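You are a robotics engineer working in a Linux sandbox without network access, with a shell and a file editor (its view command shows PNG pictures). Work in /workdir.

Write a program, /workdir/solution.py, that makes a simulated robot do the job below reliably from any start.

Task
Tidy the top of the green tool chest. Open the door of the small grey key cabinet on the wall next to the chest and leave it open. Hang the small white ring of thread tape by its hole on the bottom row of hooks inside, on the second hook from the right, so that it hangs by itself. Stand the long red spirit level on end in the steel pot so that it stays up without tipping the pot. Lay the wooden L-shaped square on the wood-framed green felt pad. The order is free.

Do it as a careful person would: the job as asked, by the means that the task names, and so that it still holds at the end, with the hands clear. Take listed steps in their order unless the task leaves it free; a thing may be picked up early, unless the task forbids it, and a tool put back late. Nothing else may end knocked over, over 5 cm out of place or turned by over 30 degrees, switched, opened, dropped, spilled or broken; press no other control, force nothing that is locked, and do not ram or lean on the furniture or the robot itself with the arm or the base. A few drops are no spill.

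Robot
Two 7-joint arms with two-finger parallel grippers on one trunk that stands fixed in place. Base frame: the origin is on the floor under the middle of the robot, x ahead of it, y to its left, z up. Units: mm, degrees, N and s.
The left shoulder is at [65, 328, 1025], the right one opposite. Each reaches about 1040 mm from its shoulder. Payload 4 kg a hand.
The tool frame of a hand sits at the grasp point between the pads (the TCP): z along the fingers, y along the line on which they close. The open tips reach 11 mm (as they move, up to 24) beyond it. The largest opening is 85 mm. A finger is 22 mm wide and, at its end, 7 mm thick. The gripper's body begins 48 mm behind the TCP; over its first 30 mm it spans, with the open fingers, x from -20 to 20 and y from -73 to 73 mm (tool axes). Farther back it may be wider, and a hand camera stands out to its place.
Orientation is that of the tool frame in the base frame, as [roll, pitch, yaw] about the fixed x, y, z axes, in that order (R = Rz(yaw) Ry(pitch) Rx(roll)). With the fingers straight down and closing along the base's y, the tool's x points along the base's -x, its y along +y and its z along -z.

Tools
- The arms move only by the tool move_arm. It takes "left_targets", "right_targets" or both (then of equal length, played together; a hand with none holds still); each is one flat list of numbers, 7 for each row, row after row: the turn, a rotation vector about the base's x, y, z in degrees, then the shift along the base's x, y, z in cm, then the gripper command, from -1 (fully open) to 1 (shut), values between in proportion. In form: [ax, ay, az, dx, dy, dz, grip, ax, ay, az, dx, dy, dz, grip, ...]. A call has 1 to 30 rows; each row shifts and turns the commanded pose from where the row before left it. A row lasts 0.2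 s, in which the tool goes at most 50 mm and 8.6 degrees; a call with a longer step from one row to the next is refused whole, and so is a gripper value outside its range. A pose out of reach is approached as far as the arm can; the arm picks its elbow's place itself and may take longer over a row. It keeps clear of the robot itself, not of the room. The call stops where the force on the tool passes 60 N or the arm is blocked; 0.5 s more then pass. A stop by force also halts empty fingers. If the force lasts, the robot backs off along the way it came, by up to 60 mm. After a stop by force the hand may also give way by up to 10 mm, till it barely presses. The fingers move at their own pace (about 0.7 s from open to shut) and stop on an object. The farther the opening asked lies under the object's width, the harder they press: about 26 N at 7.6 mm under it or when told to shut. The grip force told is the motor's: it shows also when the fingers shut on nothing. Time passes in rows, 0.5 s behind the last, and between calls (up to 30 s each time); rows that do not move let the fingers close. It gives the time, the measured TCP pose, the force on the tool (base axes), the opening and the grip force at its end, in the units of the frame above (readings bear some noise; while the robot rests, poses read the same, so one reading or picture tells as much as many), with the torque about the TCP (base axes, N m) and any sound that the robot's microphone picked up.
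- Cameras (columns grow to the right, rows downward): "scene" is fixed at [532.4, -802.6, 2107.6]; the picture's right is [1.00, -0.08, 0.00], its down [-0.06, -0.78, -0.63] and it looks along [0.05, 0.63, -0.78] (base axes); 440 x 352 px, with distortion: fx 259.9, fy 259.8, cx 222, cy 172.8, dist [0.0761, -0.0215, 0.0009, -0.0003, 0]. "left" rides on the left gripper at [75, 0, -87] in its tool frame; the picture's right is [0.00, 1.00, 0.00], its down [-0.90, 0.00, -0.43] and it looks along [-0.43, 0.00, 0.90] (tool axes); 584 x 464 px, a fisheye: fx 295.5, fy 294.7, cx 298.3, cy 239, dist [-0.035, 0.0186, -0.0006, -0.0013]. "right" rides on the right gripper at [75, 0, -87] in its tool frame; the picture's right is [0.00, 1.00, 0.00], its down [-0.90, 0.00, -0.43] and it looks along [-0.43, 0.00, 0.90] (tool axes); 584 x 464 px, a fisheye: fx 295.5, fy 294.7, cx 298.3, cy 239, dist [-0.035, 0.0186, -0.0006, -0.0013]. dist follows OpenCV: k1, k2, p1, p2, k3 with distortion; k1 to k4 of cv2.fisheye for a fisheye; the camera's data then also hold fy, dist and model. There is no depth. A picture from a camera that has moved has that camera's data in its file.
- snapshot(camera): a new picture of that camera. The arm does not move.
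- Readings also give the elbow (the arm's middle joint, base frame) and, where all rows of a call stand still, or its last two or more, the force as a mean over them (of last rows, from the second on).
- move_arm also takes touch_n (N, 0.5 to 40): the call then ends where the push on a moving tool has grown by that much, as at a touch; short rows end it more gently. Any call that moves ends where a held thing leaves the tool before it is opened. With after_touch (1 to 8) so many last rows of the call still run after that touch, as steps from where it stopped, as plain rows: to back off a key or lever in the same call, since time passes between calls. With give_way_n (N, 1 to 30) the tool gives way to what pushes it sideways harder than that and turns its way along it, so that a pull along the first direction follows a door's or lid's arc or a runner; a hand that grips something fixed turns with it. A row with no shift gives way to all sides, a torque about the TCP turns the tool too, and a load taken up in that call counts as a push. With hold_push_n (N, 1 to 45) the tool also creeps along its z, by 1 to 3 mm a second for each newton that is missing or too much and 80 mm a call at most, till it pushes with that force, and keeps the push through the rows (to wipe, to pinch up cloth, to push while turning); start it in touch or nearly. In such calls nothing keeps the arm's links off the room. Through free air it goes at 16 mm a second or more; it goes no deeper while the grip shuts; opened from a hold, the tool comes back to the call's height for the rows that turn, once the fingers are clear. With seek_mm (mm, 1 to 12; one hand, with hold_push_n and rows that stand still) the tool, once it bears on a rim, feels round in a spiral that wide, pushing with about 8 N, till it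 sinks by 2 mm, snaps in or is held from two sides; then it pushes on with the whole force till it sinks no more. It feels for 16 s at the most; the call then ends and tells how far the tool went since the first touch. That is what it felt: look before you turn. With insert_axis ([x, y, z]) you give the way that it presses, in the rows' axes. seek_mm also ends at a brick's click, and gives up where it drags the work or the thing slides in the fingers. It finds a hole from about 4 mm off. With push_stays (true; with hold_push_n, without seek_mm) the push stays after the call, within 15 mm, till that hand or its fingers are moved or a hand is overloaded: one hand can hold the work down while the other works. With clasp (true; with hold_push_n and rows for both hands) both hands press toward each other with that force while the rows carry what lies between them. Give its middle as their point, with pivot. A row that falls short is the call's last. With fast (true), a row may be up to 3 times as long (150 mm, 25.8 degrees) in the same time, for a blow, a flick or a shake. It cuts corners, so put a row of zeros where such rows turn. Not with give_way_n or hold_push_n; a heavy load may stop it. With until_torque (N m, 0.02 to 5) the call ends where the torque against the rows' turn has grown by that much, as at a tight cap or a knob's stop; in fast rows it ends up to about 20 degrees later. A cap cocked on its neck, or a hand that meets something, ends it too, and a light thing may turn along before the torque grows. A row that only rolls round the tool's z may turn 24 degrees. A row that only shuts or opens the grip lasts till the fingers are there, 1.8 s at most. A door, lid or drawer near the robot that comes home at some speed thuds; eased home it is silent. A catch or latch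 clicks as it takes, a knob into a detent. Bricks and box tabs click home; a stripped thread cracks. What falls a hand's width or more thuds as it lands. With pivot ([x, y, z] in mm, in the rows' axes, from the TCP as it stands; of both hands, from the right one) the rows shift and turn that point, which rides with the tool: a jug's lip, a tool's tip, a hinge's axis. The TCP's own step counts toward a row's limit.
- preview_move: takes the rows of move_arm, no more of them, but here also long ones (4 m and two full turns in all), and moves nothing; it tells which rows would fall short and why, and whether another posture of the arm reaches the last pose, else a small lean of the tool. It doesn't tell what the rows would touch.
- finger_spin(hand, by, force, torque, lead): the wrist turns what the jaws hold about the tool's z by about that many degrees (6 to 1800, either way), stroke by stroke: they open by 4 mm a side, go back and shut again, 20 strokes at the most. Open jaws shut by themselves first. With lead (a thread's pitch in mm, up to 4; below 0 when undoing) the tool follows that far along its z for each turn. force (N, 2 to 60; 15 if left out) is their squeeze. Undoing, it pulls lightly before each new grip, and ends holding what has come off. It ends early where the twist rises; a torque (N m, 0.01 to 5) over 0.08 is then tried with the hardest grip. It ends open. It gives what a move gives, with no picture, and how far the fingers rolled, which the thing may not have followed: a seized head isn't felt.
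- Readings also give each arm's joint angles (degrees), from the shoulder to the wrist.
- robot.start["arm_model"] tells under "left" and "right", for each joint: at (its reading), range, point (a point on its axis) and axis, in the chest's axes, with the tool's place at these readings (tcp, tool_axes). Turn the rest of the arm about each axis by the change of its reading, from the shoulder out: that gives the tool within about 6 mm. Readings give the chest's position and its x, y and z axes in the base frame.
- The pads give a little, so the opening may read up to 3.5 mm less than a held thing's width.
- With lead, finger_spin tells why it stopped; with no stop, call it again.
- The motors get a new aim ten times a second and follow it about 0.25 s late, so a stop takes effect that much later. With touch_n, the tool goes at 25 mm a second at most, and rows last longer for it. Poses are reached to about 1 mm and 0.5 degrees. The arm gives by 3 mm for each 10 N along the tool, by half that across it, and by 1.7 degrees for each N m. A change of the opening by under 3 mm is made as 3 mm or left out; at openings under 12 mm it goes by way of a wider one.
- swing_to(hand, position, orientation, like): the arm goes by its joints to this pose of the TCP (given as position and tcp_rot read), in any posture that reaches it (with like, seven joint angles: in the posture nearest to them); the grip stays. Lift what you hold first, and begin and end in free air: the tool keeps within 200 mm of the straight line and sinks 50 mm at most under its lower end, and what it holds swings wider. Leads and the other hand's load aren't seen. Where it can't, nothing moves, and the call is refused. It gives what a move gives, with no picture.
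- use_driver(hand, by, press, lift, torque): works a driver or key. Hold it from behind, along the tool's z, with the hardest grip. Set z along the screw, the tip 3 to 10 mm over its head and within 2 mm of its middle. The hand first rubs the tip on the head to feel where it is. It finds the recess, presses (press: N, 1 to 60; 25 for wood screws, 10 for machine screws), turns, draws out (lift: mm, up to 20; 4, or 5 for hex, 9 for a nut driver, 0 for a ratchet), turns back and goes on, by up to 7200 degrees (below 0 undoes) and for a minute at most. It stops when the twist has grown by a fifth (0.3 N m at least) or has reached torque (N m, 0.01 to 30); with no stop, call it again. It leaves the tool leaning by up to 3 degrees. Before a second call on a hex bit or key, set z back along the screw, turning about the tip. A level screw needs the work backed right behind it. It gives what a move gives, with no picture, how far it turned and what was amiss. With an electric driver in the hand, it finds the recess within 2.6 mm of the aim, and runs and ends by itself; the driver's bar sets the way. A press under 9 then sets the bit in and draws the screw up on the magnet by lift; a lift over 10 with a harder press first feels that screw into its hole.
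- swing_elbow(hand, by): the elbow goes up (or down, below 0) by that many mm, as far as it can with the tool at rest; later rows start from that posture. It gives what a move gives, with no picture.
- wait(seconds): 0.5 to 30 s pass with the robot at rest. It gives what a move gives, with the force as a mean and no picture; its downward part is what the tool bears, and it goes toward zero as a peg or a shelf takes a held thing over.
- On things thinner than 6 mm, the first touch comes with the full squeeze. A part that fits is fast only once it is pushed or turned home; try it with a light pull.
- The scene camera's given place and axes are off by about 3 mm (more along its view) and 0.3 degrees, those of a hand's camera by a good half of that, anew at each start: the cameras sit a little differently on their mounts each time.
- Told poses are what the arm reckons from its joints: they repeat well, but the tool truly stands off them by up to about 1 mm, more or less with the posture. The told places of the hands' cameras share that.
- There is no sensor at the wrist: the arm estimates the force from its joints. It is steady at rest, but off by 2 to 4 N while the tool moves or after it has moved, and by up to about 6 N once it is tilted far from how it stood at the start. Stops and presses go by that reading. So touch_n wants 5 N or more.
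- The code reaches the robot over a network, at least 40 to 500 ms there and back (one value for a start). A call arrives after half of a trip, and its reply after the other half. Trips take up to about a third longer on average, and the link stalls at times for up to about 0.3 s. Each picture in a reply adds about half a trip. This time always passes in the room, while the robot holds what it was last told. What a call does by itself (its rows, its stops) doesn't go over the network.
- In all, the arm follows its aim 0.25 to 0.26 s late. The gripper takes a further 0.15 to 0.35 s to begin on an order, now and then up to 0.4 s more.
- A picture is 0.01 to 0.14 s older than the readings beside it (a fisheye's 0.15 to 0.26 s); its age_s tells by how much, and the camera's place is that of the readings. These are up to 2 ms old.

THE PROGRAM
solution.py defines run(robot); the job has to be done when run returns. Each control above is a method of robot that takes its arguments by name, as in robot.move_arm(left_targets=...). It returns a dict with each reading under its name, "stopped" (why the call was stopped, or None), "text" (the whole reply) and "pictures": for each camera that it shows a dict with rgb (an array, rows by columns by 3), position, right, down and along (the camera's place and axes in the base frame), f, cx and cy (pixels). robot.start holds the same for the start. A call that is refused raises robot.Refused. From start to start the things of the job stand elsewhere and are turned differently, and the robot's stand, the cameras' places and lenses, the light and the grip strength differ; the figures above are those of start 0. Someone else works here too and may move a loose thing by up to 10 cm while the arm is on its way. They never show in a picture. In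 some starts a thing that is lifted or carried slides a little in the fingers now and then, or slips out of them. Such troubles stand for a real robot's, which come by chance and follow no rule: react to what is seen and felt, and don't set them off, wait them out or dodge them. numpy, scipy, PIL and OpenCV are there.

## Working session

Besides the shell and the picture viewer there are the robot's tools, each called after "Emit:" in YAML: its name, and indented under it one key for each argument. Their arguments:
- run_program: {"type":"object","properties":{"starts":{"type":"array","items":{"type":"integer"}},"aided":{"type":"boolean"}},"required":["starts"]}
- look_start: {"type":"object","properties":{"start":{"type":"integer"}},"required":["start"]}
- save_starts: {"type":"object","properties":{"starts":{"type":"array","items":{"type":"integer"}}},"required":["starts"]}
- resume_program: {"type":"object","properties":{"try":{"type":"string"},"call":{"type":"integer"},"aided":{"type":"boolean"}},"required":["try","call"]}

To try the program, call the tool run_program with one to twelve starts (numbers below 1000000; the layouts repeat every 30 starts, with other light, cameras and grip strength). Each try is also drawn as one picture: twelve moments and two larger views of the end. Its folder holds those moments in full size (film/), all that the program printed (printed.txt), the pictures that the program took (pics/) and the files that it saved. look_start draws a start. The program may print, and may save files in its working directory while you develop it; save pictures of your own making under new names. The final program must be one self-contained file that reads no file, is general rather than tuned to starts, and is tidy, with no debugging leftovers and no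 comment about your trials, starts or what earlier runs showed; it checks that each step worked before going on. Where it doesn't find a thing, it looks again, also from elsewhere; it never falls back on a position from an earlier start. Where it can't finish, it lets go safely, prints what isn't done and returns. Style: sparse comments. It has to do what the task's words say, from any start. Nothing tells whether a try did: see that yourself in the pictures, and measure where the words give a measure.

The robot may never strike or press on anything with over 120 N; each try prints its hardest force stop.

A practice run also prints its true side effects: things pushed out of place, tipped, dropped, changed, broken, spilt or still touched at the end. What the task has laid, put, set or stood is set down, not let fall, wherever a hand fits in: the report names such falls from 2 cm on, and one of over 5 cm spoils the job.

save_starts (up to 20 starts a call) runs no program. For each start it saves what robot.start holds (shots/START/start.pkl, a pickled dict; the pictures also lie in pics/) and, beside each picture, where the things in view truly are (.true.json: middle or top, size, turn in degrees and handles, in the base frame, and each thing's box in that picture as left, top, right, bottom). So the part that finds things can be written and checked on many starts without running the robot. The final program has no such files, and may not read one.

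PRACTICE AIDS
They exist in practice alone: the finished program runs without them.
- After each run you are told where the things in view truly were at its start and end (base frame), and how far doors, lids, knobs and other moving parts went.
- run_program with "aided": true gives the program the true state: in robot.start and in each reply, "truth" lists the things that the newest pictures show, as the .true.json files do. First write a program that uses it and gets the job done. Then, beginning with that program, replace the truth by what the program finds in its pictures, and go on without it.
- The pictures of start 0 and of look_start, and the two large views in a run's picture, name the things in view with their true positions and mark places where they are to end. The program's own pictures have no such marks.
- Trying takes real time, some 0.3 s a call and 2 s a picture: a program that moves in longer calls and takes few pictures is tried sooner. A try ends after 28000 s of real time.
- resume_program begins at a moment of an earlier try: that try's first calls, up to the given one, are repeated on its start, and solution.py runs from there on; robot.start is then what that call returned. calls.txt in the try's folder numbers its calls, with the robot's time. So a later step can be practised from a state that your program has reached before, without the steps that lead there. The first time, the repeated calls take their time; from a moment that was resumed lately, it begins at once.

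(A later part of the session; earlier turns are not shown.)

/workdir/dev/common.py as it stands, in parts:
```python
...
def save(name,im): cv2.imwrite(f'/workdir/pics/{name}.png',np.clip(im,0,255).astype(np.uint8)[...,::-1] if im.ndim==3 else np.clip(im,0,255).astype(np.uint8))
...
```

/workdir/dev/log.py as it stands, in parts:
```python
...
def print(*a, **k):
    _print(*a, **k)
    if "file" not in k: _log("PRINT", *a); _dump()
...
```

Emit:
run_program:
  starts: [151,153,155,156,160,163]

```text
start 151: the program ran to its end; ended at 374 s after 140 calls; force stops 0; side effects: none; picture: runs/036_start151/film.png
truly, at the start (base frame, mm): key cabinet door middle [791.0, 337.0, 1480.0], turned to 0.0 degrees (shut 0.0, open 105.0); thread tape middle [863.0, 0.0, 968.0], turned 45.0 degrees; spirit level middle [718.0, -286.0, 986.0], turned 45.0 degrees; stick pot middle [772.0, -51.0, 1025.0], turned 97.0 degrees; clamping square middle [534.0, -312.0, 969.0], turned 71.0 degrees; felted display panel middle [991.0, -212.0, 969.0], turned -105.0 degrees; top left locker door middle [196.0, -550.0, 1357.0], turned to 0.0 degrees (shut 0.0, open 105.0)
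truly, at the end (base frame, mm): key cabinet door middle [562.0, 344.0, 1480.0], turned to 99.5 degrees (shut 0.0, open 105.0); thread tape middle [857.0, 333.0, 1373.0], turned 130.0 degrees; bottom fourth key hook top [862.0, 335.0, 1378.0], turned -45.0 degrees; spirit level middle [738.0, -51.0, 1189.0], turned -14.0 degrees; stick pot middle [738.0, -51.0, 1025.0], turned 97.0 degrees; clamping square middle [981.0, -209.0, 987.0], turned 90.0 degrees; felted display panel middle [991.0, -212.0, 969.0], turned -105.0 degrees; top tool cabinet drawer middle [729.0, -163.0, 872.0], slid to 0.0 (shut 0.0, open 375.0); hammer middle [799.0, -417.0, 976.0], turned 45.0 degrees; second tool cabinet drawer middle [729.0, -163.0, 779.0], slid to 0.0 (shut 0.0, open 375.0)
truly, parts that move: key cabinet door turns from 0 (shut) to 105 (open) degrees: 0 at the start, 0 to 99.5 on the way, 99.5 at the end; top left locker door turns from 0 (shut) to 105 (open) degrees: 0 at the start, 0 to 0 on the way, 0 at the end; first aid cabinet door turns from 0 (shut) to 105 (open) degrees: 0 at the start, 0 to 0 on the way, 0 at the end; top tool cabinet drawer slides from 0 (shut) to 375 (open) mm: 0 at the start, 0 to 0 on the way, 0 at the end; second tool cabinet drawer slides from 0 (shut) to 375 (open) mm: 0 at the start, 0 to 0 on the way, 0 at the end; third tool cabinet drawer slides from 0 (shut) to 375 (open) mm: 0 at the start, 0 to 0 on the way, 0 at the end; fourth tool cabinet drawer slides from 0 (shut) to 375 (open) mm: 0 at the start, 0 to 0 on the way, 0 at the end
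The job is done.

start 153: the program ran to its end; ended at 452 s after 185 calls; force stops 0; side effects: none; picture: runs/036_start153/film.png
truly, at the start (base frame, mm): key cabinet door middle [791.0, 196.0, 1480.0], turned to 0.0 degrees (shut 0.0, open 105.0); thread tape middle [863.0, -141.0, 968.0], turned 45.0 degrees; spirit level middle [718.0, -428.0, 986.0], turned 45.0 degrees; stick pot middle [770.0, -185.0, 1025.0], turned -130.0 degrees; clamping square middle [685.0, -279.0, 969.0], turned -56.0 degrees; felted display panel middle [1013.0, -263.0, 969.0], turned -37.0 degrees; first aid cabinet door middle [416.0, 486.0, 1480.0], turned to 0.0 degrees (shut 0.0, open 105.0); top tool cabinet drawer middle [729.0, -305.0, 872.0], slid to 0.0 (shut 0.0, open 375.0)
truly, at the end (base frame, mm): key cabinet door middle [581.0, 183.0, 1480.0], turned to 89.1 degrees (shut 0.0, open 105.0); thread tape middle [860.0, 191.0, 1372.0], turned 106.0 degrees; bottom fourth key hook top [862.0, 193.0, 1378.0], turned -45.0 degrees; spirit level middle [777.0, -170.0, 1189.0], turned -20.0 degrees; stick pot middle [776.0, -170.0, 1025.0], turned -131.0 degrees; clamping square middle [1036.0, -238.0, 987.0], turned 8.0 degrees; felted display panel middle [1013.0, -263.0, 969.0], turned -37.0 degrees; top tool cabinet drawer middle [729.0, -305.0, 872.0], slid to 0.0 (shut 0.0, open 375.0); hammer middle [799.0, -559.0, 976.0], turned 45.0 degrees; second tool cabinet drawer middle [729.0, -305.0, 779.0], slid to 0.0 (shut 0.0, open 375.0)
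truly, parts that move: key cabinet door turns from 0 (shut) to 105 (open) degrees: 0 at the start, 0 to 89.1 on the way, 89.1 at the end; first aid cabinet door turns from 0 (shut) to 105 (open) degrees: 0 at the start, 0 to 0 on the way, 0 at the end; top tool cabinet drawer slides from 0 (shut) to 375 (open) mm: 0 at the start, 0 to 0 on the way, 0 at the end; top left locker door turns from 0 (shut) to 105 (open) degrees: 0 at the start, 0 to 0 on the way, 0 at the end; second tool cabinet drawer slides from 0 (shut) to 375 (open) mm: 0 at the start, 0 to 0 on the way, 0 at the end; third tool cabinet drawer slides from 0 (shut) to 375 (open) mm: 0 at the start, 0 to 0 on the way, 0 at the end; fourth tool cabinet drawer slides from 0 (shut) to 375 (open) mm: 0 at the start, 0 to 0 on the way, 0 at the end
The job is done.

start 155: the program ran to its end; ended at 338 s after 146 calls; force stops 0; side effects: none; picture: runs/036_start155/film.png
truly, at the start (base frame, mm): key cabinet door middle [791.0, 196.0, 1480.0], turned to 0.0 degrees (shut 0.0, open 105.0); thread tape middle [863.0, -141.0, 968.0], turned 45.0 degrees; spirit level middle [718.0, -428.0, 986.0], turned 45.0 degrees; stick pot middle [781.0, -229.0, 1025.0], turned 85.0 degrees; clamping square middle [586.0, -407.0, 969.0], turned 57.0 degrees; felted display panel middle [989.0, -318.0, 969.0], turned -149.0 degrees; first aid cabinet door middle [416.0, 486.0, 1480.0], turned to 0.0 degrees (shut 0.0, open 105.0); top tool cabinet drawer middle [729.0, -305.0, 872.0], slid to 0.0 (shut 0.0, open 375.0)
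truly, at the end (base frame, mm): key cabinet door middle [581.0, 183.0, 1480.0], turned to 88.9 degrees (shut 0.0, open 105.0); thread tape middle [859.0, 191.0, 1372.0], turned 127.0 degrees; bottom fourth key hook top [862.0, 193.0, 1378.0], turned -45.0 degrees; spirit level middle [750.0, -226.0, 1189.0], turned 149.0 degrees; stick pot middle [750.0, -226.0, 1025.0], turned 83.0 degrees; clamping square middle [978.0, -298.0, 987.0], turned 91.0 degrees; felted display panel middle [989.0, -318.0, 969.0], turned -149.0 degrees; hammer middle [799.0, -559.0, 976.0], turned 45.0 degrees; top tool cabinet drawer middle [729.0, -305.0, 872.0], slid to 0.0 (shut 0.0, open 375.0); second tool cabinet drawer middle [729.0, -305.0, 779.0], slid to 0.0 (shut 0.0, open 375.0)
truly, parts that move: key cabinet door turns from 0 (shut) to 105 (open) degrees: 0 at the start, 0 to 88.9 on the way, 88.9 at the end; first aid cabinet door turns from 0 (shut) to 105 (open) degrees: 0 at the start, 0 to 0 on the way, 0 at the end; top tool cabinet drawer slides from 0 (shut) to 375 (open) mm: 0 at the start, 0 to 0 on the way, 0 at the end; top left locker door turns from 0 (shut) to 105 (open) degrees: 0 at the start, 0 to 0 on the way, 0 at the end; second tool cabinet drawer slides from 0 (shut) to 375 (open) mm: 0 at the start, 0 to 0 on the way, 0 at the end; third tool cabinet drawer slides from 0 (shut) to 375 (open) mm: 0 at the start, 0 to 0 on the way, 0 at the end; fourth tool cabinet drawer slides from 0 (shut) to 375 (open) mm: 0 at the start, 0 to 0 on the way, 0 at the end
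The job is done.

start 156: the program ran to its end; ended at 323 s after 142 calls; force stops 0; side effects: none; picture: runs/036_start156/film.png
truly, at the start (base frame, mm): key cabinet door middle [848.0, -371.0, 1480.0], turned to 0.0 degrees (shut 0.0, open 105.0); thread tape middle [660.0, -660.0, 968.0], turned 0.0 degrees; spirit level middle [355.0, -760.0, 986.0], turned 0.0 degrees; stick pot middle [580.0, -673.0, 1025.0], turned 83.0 degrees; clamping square middle [355.0, -641.0, 969.0], turned 179.0 degrees; felted display panel middle [680.0, -790.0, 969.0], turned 0.0 degrees; back room door middle [458.0, 697.0, 1028.0], turned to 93.0 degrees (shut 0.0, open 100.0); top tool cabinet drawer middle [450.0, -681.0, 872.0], slid to 0.0 (shut 0.0, open 375.0)
truly, at the end (base frame, mm): key cabinet door middle [691.0, -206.0, 1480.0], turned to 98.8 degrees (shut 0.0, open 105.0); thread tape middle [893.0, -423.0, 1372.0], turned -87.0 degrees; bottom fourth key hook top [896.0, -422.0, 1378.0], turned -90.0 degrees; spirit level middle [546.0, -689.0, 1189.0], turned -60.0 degrees; stick pot middle [547.0, -690.0, 1025.0], turned 83.0 degrees; clamping square middle [681.0, -824.0, 987.0], turned -135.0 degrees; felted display panel middle [680.0, -790.0, 969.0], turned 0.0 degrees; hammer middle [320.0, -910.0, 976.0], turned 0.0 degrees; top tool cabinet drawer middle [450.0, -681.0, 872.0], slid to 0.0 (shut 0.0, open 375.0); second tool cabinet drawer middle [450.0, -681.0, 779.0], slid to 0.0 (shut 0.0, open 375.0)
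truly, parts that move: key cabinet door turns from 0 (shut) to 105 (open) degrees: 0 at the start, 0 to 98.9 on the way, 98.8 at the end; back room door turns from 0 (shut) to 100 (open) degrees: 93 at the start, 93 to 93 on the way, 93 at the end; top tool cabinet drawer slides from 0 (shut) to 375 (open) mm: 0 at the start, 0 to 0 on the way, 0 at the end; first aid cabinet door turns from 0 (shut) to 105 (open) degrees: 0 at the start, 0 to 0 on the way, 0 at the end; second tool cabinet drawer slides from 0 (shut) to 375 (open) mm: 0 at the start, 0 to 0 on the way, 0 at the end; third tool cabinet drawer slides from 0 (shut) to 375 (open) mm: 0 at the start, 0 to 0 on the way, 0 at the end; fourth tool cabinet drawer slides from 0 (shut) to 375 (open) mm: 0 at the start, 0 to 0 on the way, 0 at the end
The job is done.

start 160: the program ran to its end; ended at 387 s after 153 calls; force stops 0; side effects: none; picture: runs/036_start160/film.png
truly, at the start (base frame, mm): key cabinet door middle [791.0, 337.0, 1480.0], turned to 0.0 degrees (shut 0.0, open 105.0); thread tape middle [863.0, 0.0, 968.0], turned 45.0 degrees; spirit level middle [718.0, -286.0, 986.0], turned 45.0 degrees; stick pot middle [767.0, -47.0, 1025.0], turned 8.0 degrees; clamping square middle [660.0, -178.0, 969.0], turned 129.0 degrees; felted display panel middle [979.0, -190.0, 969.0], turned -116.0 degrees; top left locker door middle [196.0, -550.0, 1357.0], turned to 0.0 degrees (shut 0.0, open 105.0)
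truly, at the end (base frame, mm): key cabinet door middle [565.0, 340.0, 1480.0], turned to 97.5 degrees (shut 0.0, open 105.0); thread tape middle [859.0, 333.0, 1372.0], turned 131.0 degrees; bottom fourth key hook top [862.0, 335.0, 1378.0], turned -45.0 degrees; spirit level middle [734.0, -71.0, 1189.0], turned -113.0 degrees; stick pot middle [734.0, -72.0, 1025.0], turned 6.0 degrees; clamping square middle [950.0, -177.0, 987.0], turned 110.0 degrees; felted display panel middle [979.0, -190.0, 969.0], turned -116.0 degrees; top tool cabinet drawer middle [729.0, -163.0, 872.0], slid to 0.0 (shut 0.0, open 375.0); hammer middle [799.0, -417.0, 976.0], turned 45.0 degrees; second tool cabinet drawer middle [729.0, -163.0, 779.0], slid to 0.0 (shut 0.0, open 375.0)
truly, parts that move: key cabinet door turns from 0 (shut) to 105 (open) degrees: 0 at the start, 0 to 97.5 on the way, 97.5 at the end; top left locker door turns from 0 (shut) to 105 (open) degrees: 0 at the start, 0 to 0 on the way, 0 at the end; first aid cabinet door turns from 0 (shut) to 105 (open) degrees: 0 at the start, 0 to 0 on the way, 0 at the end; top tool cabinet drawer slides from 0 (shut) to 375 (open) mm: 0 at the start, 0 to 0 on the way, 0 at the end; second tool cabinet drawer slides from 0 (shut) to 375 (open) mm: 0 at the start, 0 to 0 on the way, 0 at the end; third tool cabinet drawer slides from 0 (shut) to 375 (open) mm: 0 at the start, 0 to 0 on the way, 0 at the end
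The job is done.

start 163: the program ran to its end; ended at 386 s after 165 calls; force stops 0; side effects: none; picture: runs/036_start163/film.png
truly, at the start (base frame, mm): key cabinet door middle [791.0, 267.0, 1480.0], turned to 0.0 degrees (shut 0.0, open 105.0); thread tape middle [863.0, -71.0, 968.0], turned 45.0 degrees; spirit level middle [692.0, -345.0, 986.0], turned -134.0 degrees; stick pot middle [791.0, -122.0, 1025.0], turned 87.0 degrees; clamping square middle [629.0, -253.0, 969.0], turned 75.0 degrees; felted display panel middle [991.0, -305.0, 969.0], turned -133.0 degrees; top left locker door middle [196.0, -621.0, 1357.0], turned to 0.0 degrees (shut 0.0, open 105.0); first aid cabinet door middle [416.0, 557.0, 1480.0], turned to 0.0 degrees (shut 0.0, open 105.0)
truly, at the end (base frame, mm): key cabinet door middle [565.0, 270.0, 1480.0], turned to 97.9 degrees (shut 0.0, open 105.0); thread tape middle [859.0, 262.0, 1373.0], turned 133.0 degrees; bottom fourth key hook top [862.0, 264.0, 1378.0], turned -45.0 degrees; spirit level middle [769.0, -153.0, 1189.0], turned -29.0 degrees; stick pot middle [770.0, -153.0, 1025.0], turned 82.0 degrees; clamping square middle [968.0, -282.0, 987.0], turned 92.0 degrees; felted display panel middle [991.0, -305.0, 969.0], turned -133.0 degrees; top tool cabinet drawer middle [729.0, -234.0, 872.0], slid to 0.0 (shut 0.0, open 375.0); hammer middle [799.0, -488.0, 976.0], turned 45.0 degrees; second tool cabinet drawer middle [729.0, -234.0, 779.0], slid to 0.0 (shut 0.0, open 375.0)
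truly, parts that move: key cabinet door turns from 0 (shut) to 105 (open) degrees: 0 at the start, 0 to 98.1 on the way, 97.9 at the end; top left locker door turns from 0 (shut) to 105 (open) degrees: 0 at the start, 0 to 0 on the way, 0 at the end; first aid cabinet door turns from 0 (shut) to 105 (open) degrees: 0 at the start, 0 to 0 on the way, 0 at the end; top tool cabinet drawer slides from 0 (shut) to 375 (open) mm: 0 at the start, 0 to 0 on the way, 0 at the end; second tool cabinet drawer slides from 0 (shut) to 375 (open) mm: 0 at the start, 0 to 0 on the way, 0 at the end; third tool cabinet drawer slides from 0 (shut) to 375 (open) mm: 0 at the start, 0 to 0 on the way, 0 at the end; fourth tool cabinet drawer slides from 0 (shut) to 375 (open) mm: 0 at the start, 0 to 0 on the way, 0 at the end
The job is done.
```

```bash
cd /workdir; cmp solution.py dev/solution_v2.py
```

```text
(no output)
```

Emit:
run_program:
  starts: [164,165,168,171,174,179]

```text
start 164: the program ran to its end; ended at 453 s after 183 calls; force stops 0; side effects: none; picture: runs/037_start164/film.png
truly, at the start (base frame, mm): key cabinet door middle [791.0, 267.0, 1480.0], turned to 0.0 degrees (shut 0.0, open 105.0); thread tape middle [863.0, -71.0, 968.0], turned 45.0 degrees; spirit level middle [718.0, -357.0, 986.0], turned 45.0 degrees; stick pot middle [796.0, -144.0, 1025.0], turned -165.0 degrees; clamping square middle [672.0, -210.0, 969.0], turned -51.0 degrees; felted display panel middle [963.0, -308.0, 969.0], turned -50.0 degrees; top left locker door middle [196.0, -621.0, 1357.0], turned to 0.0 degrees (shut 0.0, open 105.0); first aid cabinet door middle [416.0, 557.0, 1480.0], turned to 0.0 degrees (shut 0.0, open 105.0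)
truly, at the end (base frame, mm): key cabinet door middle [565.0, 270.0, 1480.0], turned to 97.9 degrees (shut 0.0, open 105.0); thread tape middle [859.0, 261.0, 1373.0], turned 131.0 degrees; bottom fourth key hook top [862.0, 264.0, 1378.0], turned -45.0 degrees; spirit level middle [766.0, -166.0, 1189.0], turned 21.0 degrees; stick pot middle [765.0, -167.0, 1025.0], turned -157.0 degrees; clamping square middle [996.0, -293.0, 987.0], turned -5.0 degrees; felted display panel middle [963.0, -308.0, 969.0], turned -50.0 degrees; top tool cabinet drawer middle [729.0, -234.0, 872.0], slid to 0.0 (shut 0.0, open 375.0); hammer middle [799.0, -488.0, 976.0], turned 45.0 degrees; second tool cabinet drawer middle [729.0, -234.0, 779.0], slid to 0.0 (shut 0.0, open 375.0)
truly, parts that move: key cabinet door turns from 0 (shut) to 105 (open) degrees: 0 at the start, 0 to 98 on the way, 97.9 at the end; top left locker door turns from 0 (shut) to 105 (open) degrees: 0 at the start, 0 to 0 on the way, 0 at the end; first aid cabinet door turns from 0 (shut) to 105 (open) degrees: 0 at the start, 0 to 0 on the way, 0 at the end; top tool cabinet drawer slides from 0 (shut) to 375 (open) mm: 0 at the start, 0 to 0 on the way, 0 at the end; second tool cabinet drawer slides from 0 (shut) to 375 (open) mm: 0 at the start, 0 to 0 on the way, 0 at the end; third tool cabinet drawer slides from 0 (shut) to 375 (open) mm: 0 at the start, 0 to 0 on the way, 0 at the end; fourth tool cabinet drawer slides from 0 (shut) to 375 (open) mm: 0 at the start, 0 to 0 on the way, 0 at the end
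The job is done.

start 165: the program ran to its end; ended at 489 s after 179 calls; force stops 0; side effects: none; picture: runs/037_start165/film.png
truly, at the start (base frame, mm): key cabinet door middle [791.0, 196.0, 1480.0], turned to 0.0 degrees (shut 0.0, open 105.0); thread tape middle [863.0, -141.0, 968.0], turned 45.0 degrees; spirit level middle [718.0, -428.0, 986.0], turned 45.0 degrees; stick pot middle [781.0, -218.0, 1025.0], turned 172.0 degrees; clamping square middle [653.0, -299.0, 969.0], turned 133.0 degrees; felted display panel middle [969.0, -219.0, 969.0], turned 45.0 degrees; first aid cabinet door middle [416.0, 486.0, 1480.0], turned to 0.0 degrees (shut 0.0, open 105.0); top tool cabinet drawer middle [729.0, -305.0, 872.0], slid to 0.0 (shut 0.0, open 375.0)
truly, at the end (base frame, mm): key cabinet door middle [581.0, 183.0, 1480.0], turned to 88.9 degrees (shut 0.0, open 105.0); thread tape middle [859.0, 190.0, 1373.0], turned 124.0 degrees; bottom fourth key hook top [862.0, 193.0, 1378.0], turned -45.0 degrees; spirit level middle [784.0, -178.0, 1189.0], turned 73.0 degrees; stick pot middle [784.0, -178.0, 1025.0], turned -175.0 degrees; clamping square middle [952.0, -202.0, 987.0], turned 105.0 degrees; felted display panel middle [969.0, -219.0, 969.0], turned 45.0 degrees; top tool cabinet drawer middle [729.0, -305.0, 872.0], slid to 0.0 (shut 0.0, open 375.0); hammer middle [799.0, -559.0, 976.0], turned 45.0 degrees; second tool cabinet drawer middle [729.0, -305.0, 779.0], slid to 0.0 (shut 0.0, open 375.0)
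truly, parts that move: key cabinet door turns from 0 (shut) to 105 (open) degrees: 0 at the start, 0 to 88.9 on the way, 88.9 at the end; first aid cabinet door turns from 0 (shut) to 105 (open) degrees: 0 at the start, 0 to 0 on the way, 0 at the end; top tool cabinet drawer slides from 0 (shut) to 375 (open) mm: 0 at the start, 0 to 0 on the way, 0 at the end; top left locker door turns from 0 (shut) to 105 (open) degrees: 0 at the start, 0 to 0 on the way, 0 at the end; second tool cabinet drawer slides from 0 (shut) to 375 (open) mm: 0 at the start, 0 to 0 on the way, 0 at the end; third tool cabinet drawer slides from 0 (shut) to 375 (open) mm: 0 at the start, 0 to 0 on the way, 0 at the end; fourth tool cabinet drawer slides from 0 (shut) to 375 (open) mm: 0 at the start, 0 to 0 on the way, 0 at the end
The job is done.

start 168: the program ran to its end; ended at 340 s after 125 calls; force stops 0; side effects: none; picture: runs/037_start168/film.png
truly, at the start (base frame, mm): key cabinet door middle [791.0, 196.0, 1480.0], turned to 0.0 degrees (shut 0.0, open 105.0); thread tape middle [863.0, -141.0, 968.0], turned 45.0 degrees; spirit level middle [737.0, -454.0, 986.0], turned -128.0 degrees; stick pot middle [761.0, -269.0, 1025.0], turned 47.0 degrees; clamping square middle [598.0, -382.0, 969.0], turned -96.0 degrees; felted display panel middle [1013.0, -271.0, 969.0], turned 132.0 degrees; first aid cabinet door middle [416.0, 486.0, 1480.0], turned to 0.0 degrees (shut 0.0, open 105.0); top tool cabinet drawer middle [729.0, -305.0, 872.0], slid to 0.0 (shut 0.0, open 375.0)
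truly, at the end (base frame, mm): key cabinet door middle [583.0, 182.0, 1480.0], turned to 88.2 degrees (shut 0.0, open 105.0); thread tape middle [858.0, 191.0, 1373.0], turned 120.0 degrees; bottom fourth key hook top [862.0, 193.0, 1378.0], turned -45.0 degrees; spirit level middle [762.0, -270.0, 1189.0], turned 119.0 degrees; stick pot middle [762.0, -270.0, 1025.0], turned 47.0 degrees; clamping square middle [996.0, -286.0, 987.0], turned -168.0 degrees; felted display panel middle [1013.0, -271.0, 969.0], turned 132.0 degrees; top tool cabinet drawer middle [729.0, -305.0, 872.0], slid to 0.0 (shut 0.0, open 375.0); hammer middle [799.0, -559.0, 976.0], turned 45.0 degrees; second tool cabinet drawer middle [729.0, -305.0, 779.0], slid to 0.0 (shut 0.0, open 375.0)
truly, parts that move: key cabinet door turns from 0 (shut) to 105 (open) degrees: 0 at the start, 0 to 88.2 on the way, 88.2 at the end; first aid cabinet door turns from 0 (shut) to 105 (open) degrees: 0 at the start, 0 to 0 on the way, 0 at the end; top tool cabinet drawer slides from 0 (shut) to 375 (open) mm: 0 at the start, 0 to 0 on the way, 0 at the end; top left locker door turns from 0 (shut) to 105 (open) degrees: 0 at the start, 0 to 0 on the way, 0 at the end; second tool cabinet drawer slides from 0 (shut) to 375 (open) mm: 0 at the start, 0 to 0 on the way, 0 at the end; third tool cabinet drawer slides from 0 (shut) to 375 (open) mm: 0 at the start, 0 to 0 on the way, 0 at the end; fourth tool cabinet drawer slides from 0 (shut) to 375 (open) mm: 0 at the start, 0 to 0 on the way, 0 at the end
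The job is done.

start 171: the program ran to its end; ended at 388 s after 168 calls; force stops 0; side effects: none; picture: runs/037_start171/film.png
truly, at the start (base frame, mm): key cabinet door middle [791.0, 267.0, 1480.0], turned to 0.0 degrees (shut 0.0, open 105.0); thread tape middle [863.0, -71.0, 968.0], turned 45.0 degrees; spirit level middle [726.0, -380.0, 986.0], turned -128.0 degrees; stick pot middle [754.0, -82.0, 1025.0], turned 150.0 degrees; clamping square middle [546.0, -352.0, 969.0], turned 142.0 degrees; felted display panel middle [969.0, -148.0, 969.0], turned 45.0 degrees; top left locker door middle [196.0, -621.0, 1357.0], turned to 0.0 degrees (shut 0.0, open 105.0); first aid cabinet door middle [416.0, 557.0, 1480.0], turned to 0.0 degrees (shut 0.0, open 105.0)
truly, at the end (base frame, mm): key cabinet door middle [564.0, 272.0, 1480.0], turned to 98.5 degrees (shut 0.0, open 105.0); thread tape middle [857.0, 262.0, 1373.0], turned 132.0 degrees; bottom fourth key hook top [862.0, 264.0, 1378.0], turned -45.0 degrees; spirit level middle [764.0, -95.0, 1189.0], turned 148.0 degrees; stick pot middle [763.0, -94.0, 1025.0], turned 153.0 degrees; clamping square middle [952.0, -166.0, 987.0], turned -136.0 degrees; felted display panel middle [969.0, -148.0, 969.0], turned 45.0 degrees; top tool cabinet drawer middle [729.0, -234.0, 872.0], slid to 0.0 (shut 0.0, open 375.0); hammer middle [799.0, -488.0, 976.0], turned 45.0 degrees; second tool cabinet drawer middle [729.0, -234.0, 779.0], slid to 0.0 (shut 0.0, open 375.0)
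truly, parts that move: key cabinet door turns from 0 (shut) to 105 (open) degrees: 0 at the start, 0 to 98.5 on the way, 98.5 at the end; top left locker door turns from 0 (shut) to 105 (open) degrees: 0 at the start, 0 to 0 on the way, 0 at the end; first aid cabinet door turns from 0 (shut) to 105 (open) degrees: 0 at the start, 0 to 0 on the way, 0 at the end; top tool cabinet drawer slides from 0 (shut) to 375 (open) mm: 0 at the start, 0 to 0 on the way, 0 at the end; second tool cabinet drawer slides from 0 (shut) to 375 (open) mm: 0 at the start, 0 to 0 on the way, 0 at the end; third tool cabinet drawer slides from 0 (shut) to 375 (open) mm: 0 at the start, 0 to 0 on the way, 0 at the end; fourth tool cabinet drawer slides from 0 (shut) to 375 (open) mm: 0 at the start, 0 to 0 on the way, 0 at the end
hang_tape: the pot has moved
The job is done.

start 174: the program ran to its end; ended at 339 s after 134 calls; force stops 0; side effects: none; picture: runs/037_start174/film.png
truly, at the start (base frame, mm): key cabinet door middle [791.0, 196.0, 1480.0], turned to 0.0 degrees (shut 0.0, open 105.0); thread tape middle [863.0, -141.0, 968.0], turned 45.0 degrees; spirit level middle [718.0, -428.0, 986.0], turned 45.0 degrees; stick pot middle [736.0, -315.0, 1025.0], turned 125.0 degrees; clamping square middle [563.0, -392.0, 969.0], turned 71.0 degrees; felted display panel middle [1017.0, -308.0, 969.0], turned -166.0 degrees; first aid cabinet door middle [416.0, 486.0, 1480.0], turned to 0.0 degrees (shut 0.0, open 105.0); top tool cabinet drawer middle [729.0, -305.0, 872.0], slid to 0.0 (shut 0.0, open 375.0)
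truly, at the end (base frame, mm): key cabinet door middle [582.0, 182.0, 1480.0], turned to 88.3 degrees (shut 0.0, open 105.0); thread tape middle [859.0, 190.0, 1372.0], turned 71.0 degrees; bottom fourth key hook top [862.0, 193.0, 1378.0], turned -45.0 degrees; spirit level middle [737.0, -316.0, 1189.0], turned -175.0 degrees; stick pot middle [737.0, -315.0, 1025.0], turned 124.0 degrees; clamping square middle [993.0, -316.0, 987.0], turned 104.0 degrees; felted display panel middle [1017.0, -308.0, 969.0], turned -166.0 degrees; top tool cabinet drawer middle [729.0, -305.0, 872.0], slid to 0.0 (shut 0.0, open 375.0); hammer middle [799.0, -559.0, 976.0], turned 45.0 degrees; second tool cabinet drawer middle [729.0, -305.0, 779.0], slid to 0.0 (shut 0.0, open 375.0)
truly, parts that move: key cabinet door turns from 0 (shut) to 105 (open) degrees: 0 at the start, 0 to 88.3 on the way, 88.3 at the end; first aid cabinet door turns from 0 (shut) to 105 (open) degrees: 0 at the start, 0 to 0 on the way, 0 at the end; top tool cabinet drawer slides from 0 (shut) to 375 (open) mm: 0 at the start, 0 to 0 on the way, 0 at the end; top left locker door turns from 0 (shut) to 105 (open) degrees: 0 at the start, 0 to 0 on the way, 0 at the end; second tool cabinet drawer slides from 0 (shut) to 375 (open) mm: 0 at the start, 0 to 0 on the way, 0 at the end; third tool cabinet drawer slides from 0 (shut) to 375 (open) mm: 0 at the start, 0 to 0 on the way, 0 at the end; fourth tool cabinet drawer slides from 0 (shut) to 375 (open) mm: 0 at the start, 0 to 0 on the way, 0 at the end
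lay_square: the right arm has no room for its next move
The job is done.

start 179: the program ran to its end; ended at 375 s after 160 calls; force stops 0; side effects: none; picture: runs/037_start179/film.png
truly, at the start (base frame, mm): key cabinet door middle [756.0, 302.0, 1480.0], turned to 0.0 degrees (shut 0.0, open 105.0); thread tape middle [827.0, -35.0, 968.0], turned 45.0 degrees; spirit level middle [682.0, -322.0, 986.0], turned 45.0 degrees; stick pot middle [763.0, -127.0, 1025.0], turned -93.0 degrees; clamping square middle [621.0, -214.0, 969.0], turned 162.0 degrees; felted display panel middle [950.0, -221.0, 969.0], turned -49.0 degrees; top left locker door middle [161.0, -586.0, 1357.0], turned to 0.0 degrees (shut 0.0, open 105.0); top tool cabinet drawer middle [694.0, -199.0, 872.0], slid to 0.0 (shut 0.0, open 375.0); first aid cabinet door middle [381.0, 592.0, 1480.0], turned to 0.0 degrees (shut 0.0, open 105.0)
truly, at the end (base frame, mm): key cabinet door middle [525.0, 311.0, 1480.0], turned to 100.6 degrees (shut 0.0, open 105.0); thread tape middle [823.0, 296.0, 1373.0], turned 134.0 degrees; bottom fourth key hook top [826.0, 299.0, 1378.0], turned -45.0 degrees; spirit level middle [763.0, -123.0, 1189.0], turned 6.0 degrees; stick pot middle [762.0, -123.0, 1025.0], turned -100.0 degrees; clamping square middle [950.0, -219.0, 987.0], turned -140.0 degrees; felted display panel middle [950.0, -221.0, 969.0], turned -49.0 degrees; hammer middle [764.0, -453.0, 976.0], turned 45.0 degrees; top tool cabinet drawer middle [694.0, -199.0, 872.0], slid to 0.0 (shut 0.0, open 375.0); second tool cabinet drawer middle [694.0, -199.0, 779.0], slid to 0.0 (shut 0.0, open 375.0)
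truly, parts that move: key cabinet door turns from 0 (shut) to 105 (open) degrees: 0 at the start, 0 to 100.6 on the way, 100.6 at the end; top left locker door turns from 0 (shut) to 105 (open) degrees: 0 at the start, 0 to 0 on the way, 0 at the end; top tool cabinet drawer slides from 0 (shut) to 375 (open) mm: 0 at the start, 0 to 0 on the way, 0 at the end; first aid cabinet door turns from 0 (shut) to 105 (open) degrees: 0 at the start, 0 to 0 on the way, 0 at the end; top middle locker door turns from 0 (shut) to 105 (open) degrees: 0 at the start, 0 to 0 on the way, 0 at the end; second tool cabinet drawer slides from 0 (shut) to 375 (open) mm: 0 at the start, 0 to 0 on the way, 0 at the end; third tool cabinet drawer slides from 0 (shut) to 375 (open) mm: 0 at the start, 0 to 0 on the way, 0 at the end; fourth tool cabinet drawer slides from 0 (shut) to 375 (open) mm: 0 at the start, 0 to 0 on the way, 0 at the end
The job is done.
```

```bash
cd /workdir; python3 - <<'EOF'
from PIL import Image, ImageDraw
import glob, numpy as np
runs=sorted(glob.glob('runs/036_*')+glob.glob('runs/037_*'))
W,H=400,320
im=Image.new('RGB',(W*4,H*3))
for k,r in enumerate(runs):
    f=sorted(glob.glob(r+'/film/*.png'))[-1]
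    p=Image.open(f).convert('RGB'); p=p.resize((W,H),Image.LANCZOS); ImageDraw.Draw(p).text((4,4),r[-3:],fill='yellow')
    im.paste(p,(W*(k%4),H*(k//4)))
im.save('pics/final_ends.png')
# number, square x y yaw, pad x y yaw, pot start, pot end
D=[(151,981,-209,90,991,-212,-105,772,-51,738,-51),(153,1036,-238,8,1013,-263,-37,770,-185,776,-170),(155,978,-298,91,989,-318,-149,781,-229,750,-226),
(156,681,-824,-135,680,-790,0,580,-673,547,-690),(160,950,-177,110,979,-190,-116,767,-47,734,-72),(163,968,-282,92,991,-305,-133,791,-122,770,-153),
(164,996,-293,-5,963,-308,-50,796,-144,765,-167),(165,952,-202,105,969,-219,45,781,-218,784,-178),(168,996,-286,-168,1013,-271,132,761,-269,762,-270),
(171,952,-166,-136,969,-148,45,754,-82,763,-94),(174,993,-316,104,1017,-308,-166,736,-315,737,-315),(179,950,-219,-140,950,-221,-49,763,-127,762,-123)]
L=np.array([(-60,-60),(60,-60),(60,-30),(-30,-30),(-30,60),(-60,60)],float)
R=lambda a:np.array([[np.cos(np.radians(a)),-np.sin(np.radians(a))],[np.sin(np.radians(a)),np.cos(np.radians(a))]])
for n,x,y,a,px,py,pa,a0,b0,a1,b1 in D:
    c=(L@R(a).T+[x-px,y-py])@R(pa)
    print(n,'overhang %.1f mm'%(np.abs(c)-[90,65]).max(),'pot shift %.0f'%np.hypot(a1-a0,b1-b0))
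EOF
for d in runs/*; do if [ -f $d/solution.py ] && [ ! -f $d/views.pkl ]; then echo -n "$(basename $d) "; fi; done; echo; cmp solution.py dev/solution_v2.py && cmp solution.py runs/037_start179/solution.py && echo same
```

```text
151 overhang -2.0 mm pot shift 34
153 overhang -1.8 mm pot shift 16
155 overhang -5.2 mm pot shift 31
156 overhang -4.1 mm pot shift 37
160 overhang -4.1 mm pot shift 41
163 overhang -4.0 mm pot shift 37
164 overhang 4.6 mm pot shift 39
165 overhang -4.0 mm pot shift 40
168 overhang -5.4 mm pot shift 1
171 overhang -3.3 mm pot shift 15
174 overhang -3.0 mm pot shift 1
179 overhang -2.6 mm pot shift 4
004_start0 005_start0 006_start0 007_start0 008_start0 009_start0 010_start0 011_start0 012_start0 013_start1 013_start14 013_start19 013_start27 013_start4 013_start7 014_start27 016_start4 018_start8 020_start2 021_start2 022_start2 023_start2 028_start44 031_start120 031_start122 031_start127 031_start128 031_start139 031_start147 032_start124 032_start129 032_start131 032_start140 032_start142 032_start146 036_start151 036_start153 036_start155 036_start156 036_start160 036_start163 037_start164 037_start165 037_start168 037_start171 037_start174 037_start179 
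same
```

View /workdir/pics/final_ends.png

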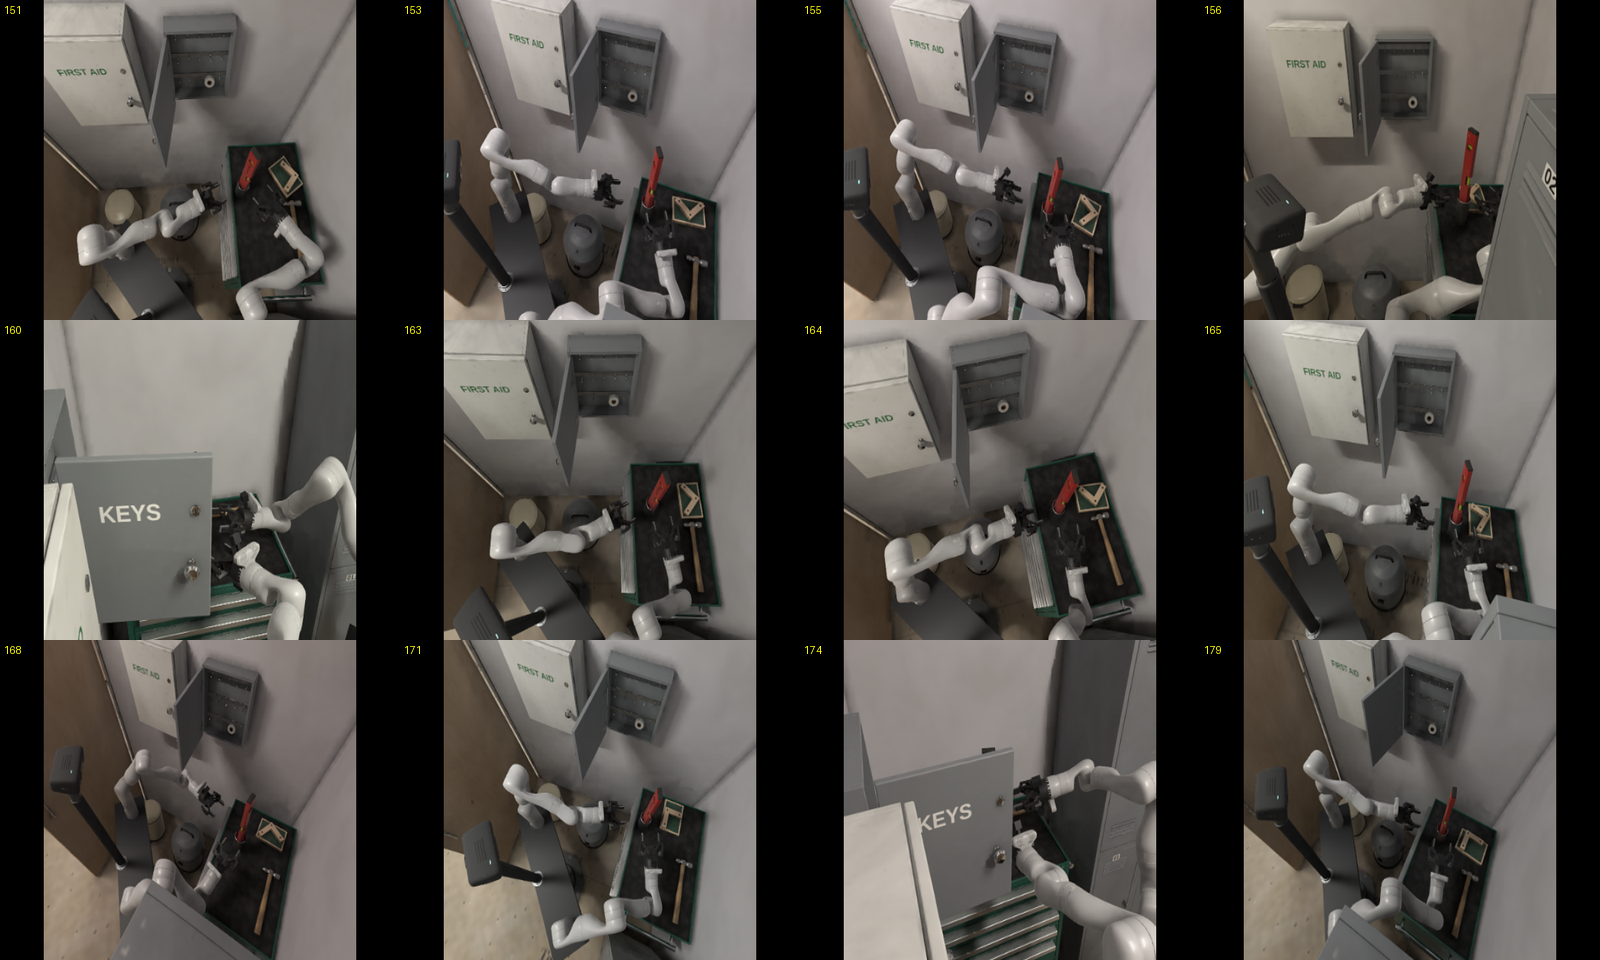

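View /workdir/runs/037_start171/film.png

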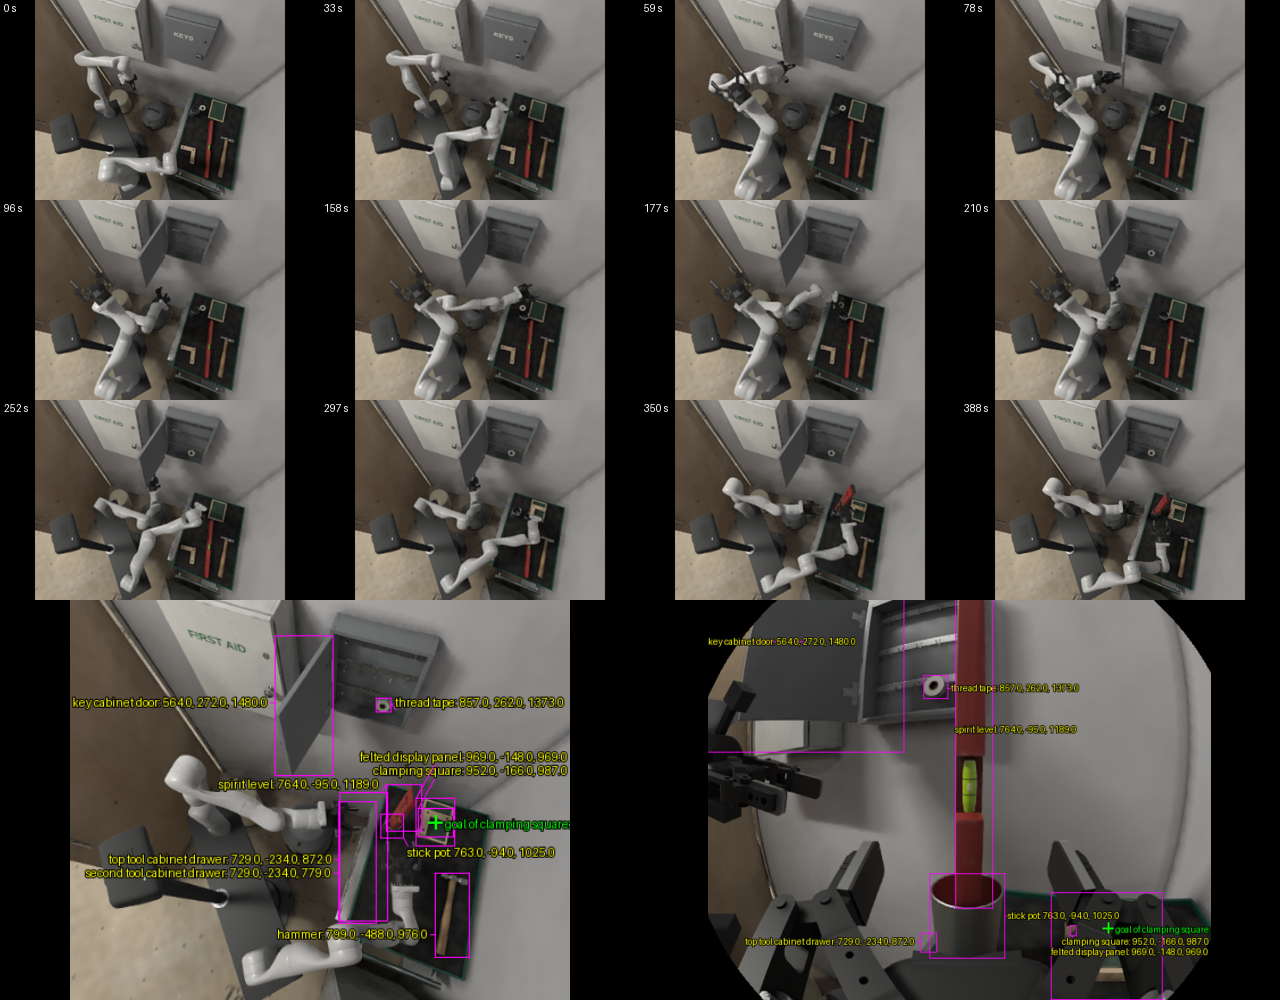

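```bash
cd /workdir && python3 - <<'EOF'
from PIL import Image
im=Image.new('RGB',(1280,800))
for k,r in enumerate(('036_start160','037_start174')):
    im.paste(Image.open(f'runs/{r}/film.png').crop((0,600,1280,1000)),(0,400*k))
im.save('pics/final_two.png')
EOF
ls runs | head -16 | tr '\n' ' '; echo; for d in runs/00[1-9]* runs/01[0-4]* runs/028*; do echo "$(basename $d) lines=$(wc -l < $d/solution.py 2>/dev/null) calls=$(wc -l < $d/calls.txt) truth=$(grep -c truth $d/solution.py) :: $(tail -1 $d/printed.txt | cut -c1-80)"; done
```

```text
002_start1 004_start0 005_start0 006_start0 007_start0 008_start0 009_start0 010_start0 011_start0 012_start0 013_start1 013_start14 013_start19 013_start27 013_start4 013_start7 
002_start1 lines= calls= truth= :: 
004_start0 lines=258 calls=5 truth=1 :: KeyError: 'left_joint angles'
005_start0 lines=258 calls=26 truth=1 :: Refused: it found no way there; nothing moved
006_start0 lines=271 calls=3 truth=1 :: Refused: it found no way there; nothing moved
007_start0 lines=274 calls=2 truth=1 :: right hand would fall short: row 1, 2 (row 1: joint 6, 7 at its end (1 is at the
008_start0 lines=274 calls=79 truth=1 :: [14.9]
009_start0 lines=266 calls=213 truth=1 :: line right 3 err [ 0.4  0.5 -0.7] [-0.1 -0.   0. ] [114. -24.  72.  68.  26. 118
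010_start0 lines=267 calls=22 truth=1 :: swing right [  8.  46. -17.  34.  99.  33. 117.] -> [  8.  46. -17.  34.  99.  3
011_start0 lines=277 calls=52 truth=1 :: no clear ik
012_start0 lines=274 calls=92 truth=2 :: look right (-450, -150, 1480) (-200, 0, 1480)
013_start1 lines=538 calls=30 truth=1 :: right True 15 plan 0.0 15.6 [0.  0.1 0.1] [-0.   0.1 -0. ] [ 0.1 -0.1 -0.1]
013_start14 lines=538 calls=31 truth=1 :: right True 15 plan 0.0 13.5 [0.2 0.  0.2] [0. 0. 0.] [ 0.  -0.  -0.1]
013_start19 lines=538 calls=23 truth=1 :: <run_path>.Trouble: the right arm did not get where it was sent (None)
013_start27 lines=538 calls=29 truth=1 :: right True 14 plan 0.0 18.3 [ 0.1 -0.2 -0.2] [ 0.1  0.1 -0.1] [0.  0.3 0.1]
013_start4 lines=538 calls=29 truth=1 :: right True 13 plan 0.0 16.4 [-0.1 -0.2  0.1] [0. 0. 0.] [-0.3  0.1  0. ]
013_start7 lines=538 calls=17 truth=1 :: left True 7 plan 0.0 7.6 [ 0.  -0.1  0. ] [ 0.  -0.1  0.1] [-0.2  0.1 -0.1]
014_start27 lines=1660 calls=238 truth=0 :: Not done: lay the square on the pad; stand the level in the pot
028_start44 lines=19 calls=196 truth=1 :: down -24 F [1.5, -2.9, -2.8] pot [760.0, -167.0, 1025.0] -158.0 0 level [ 760. -
bash: runs/002_start1/calls.txt: No such file or directory
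grep: runs/002_start1/solution.py: No such file or directory
tail: cannot open 'runs/002_start1/printed.txt' for reading: No such file or directory
```

View /workdir/pics/final_two.png

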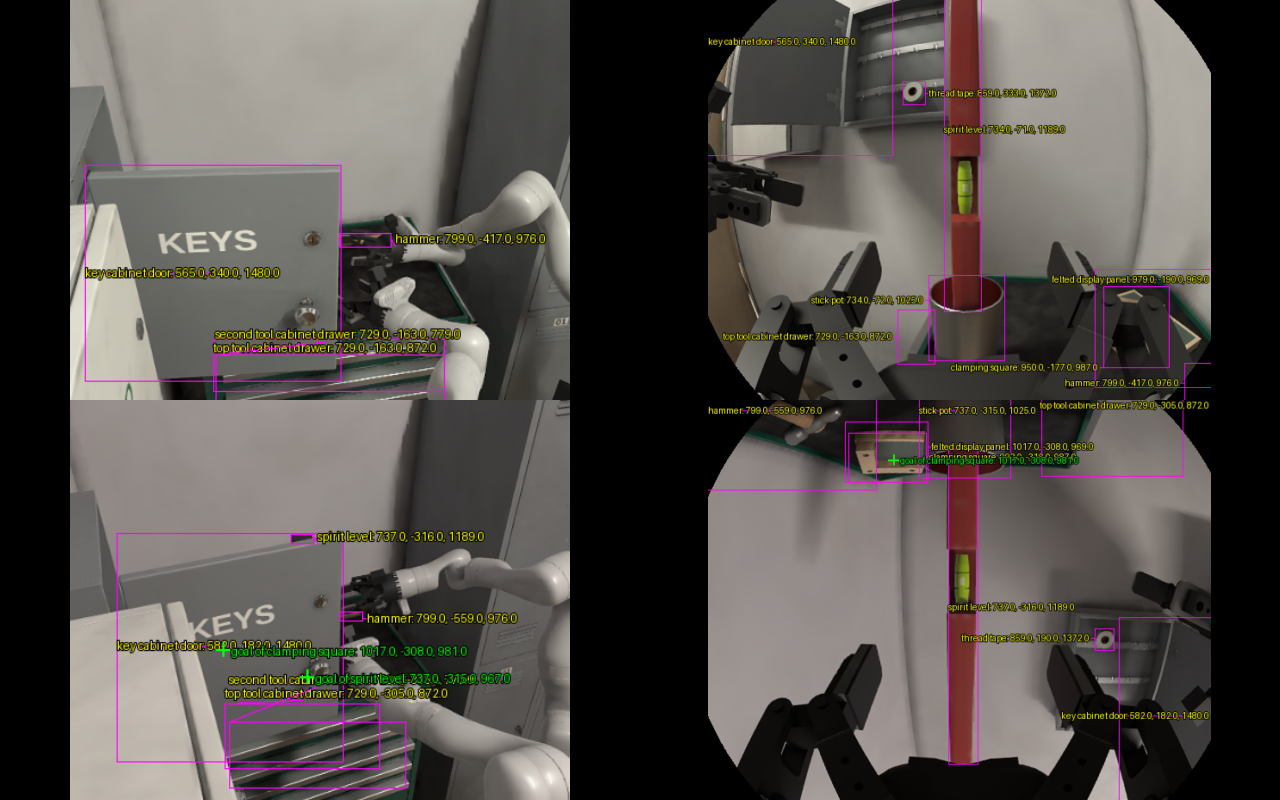

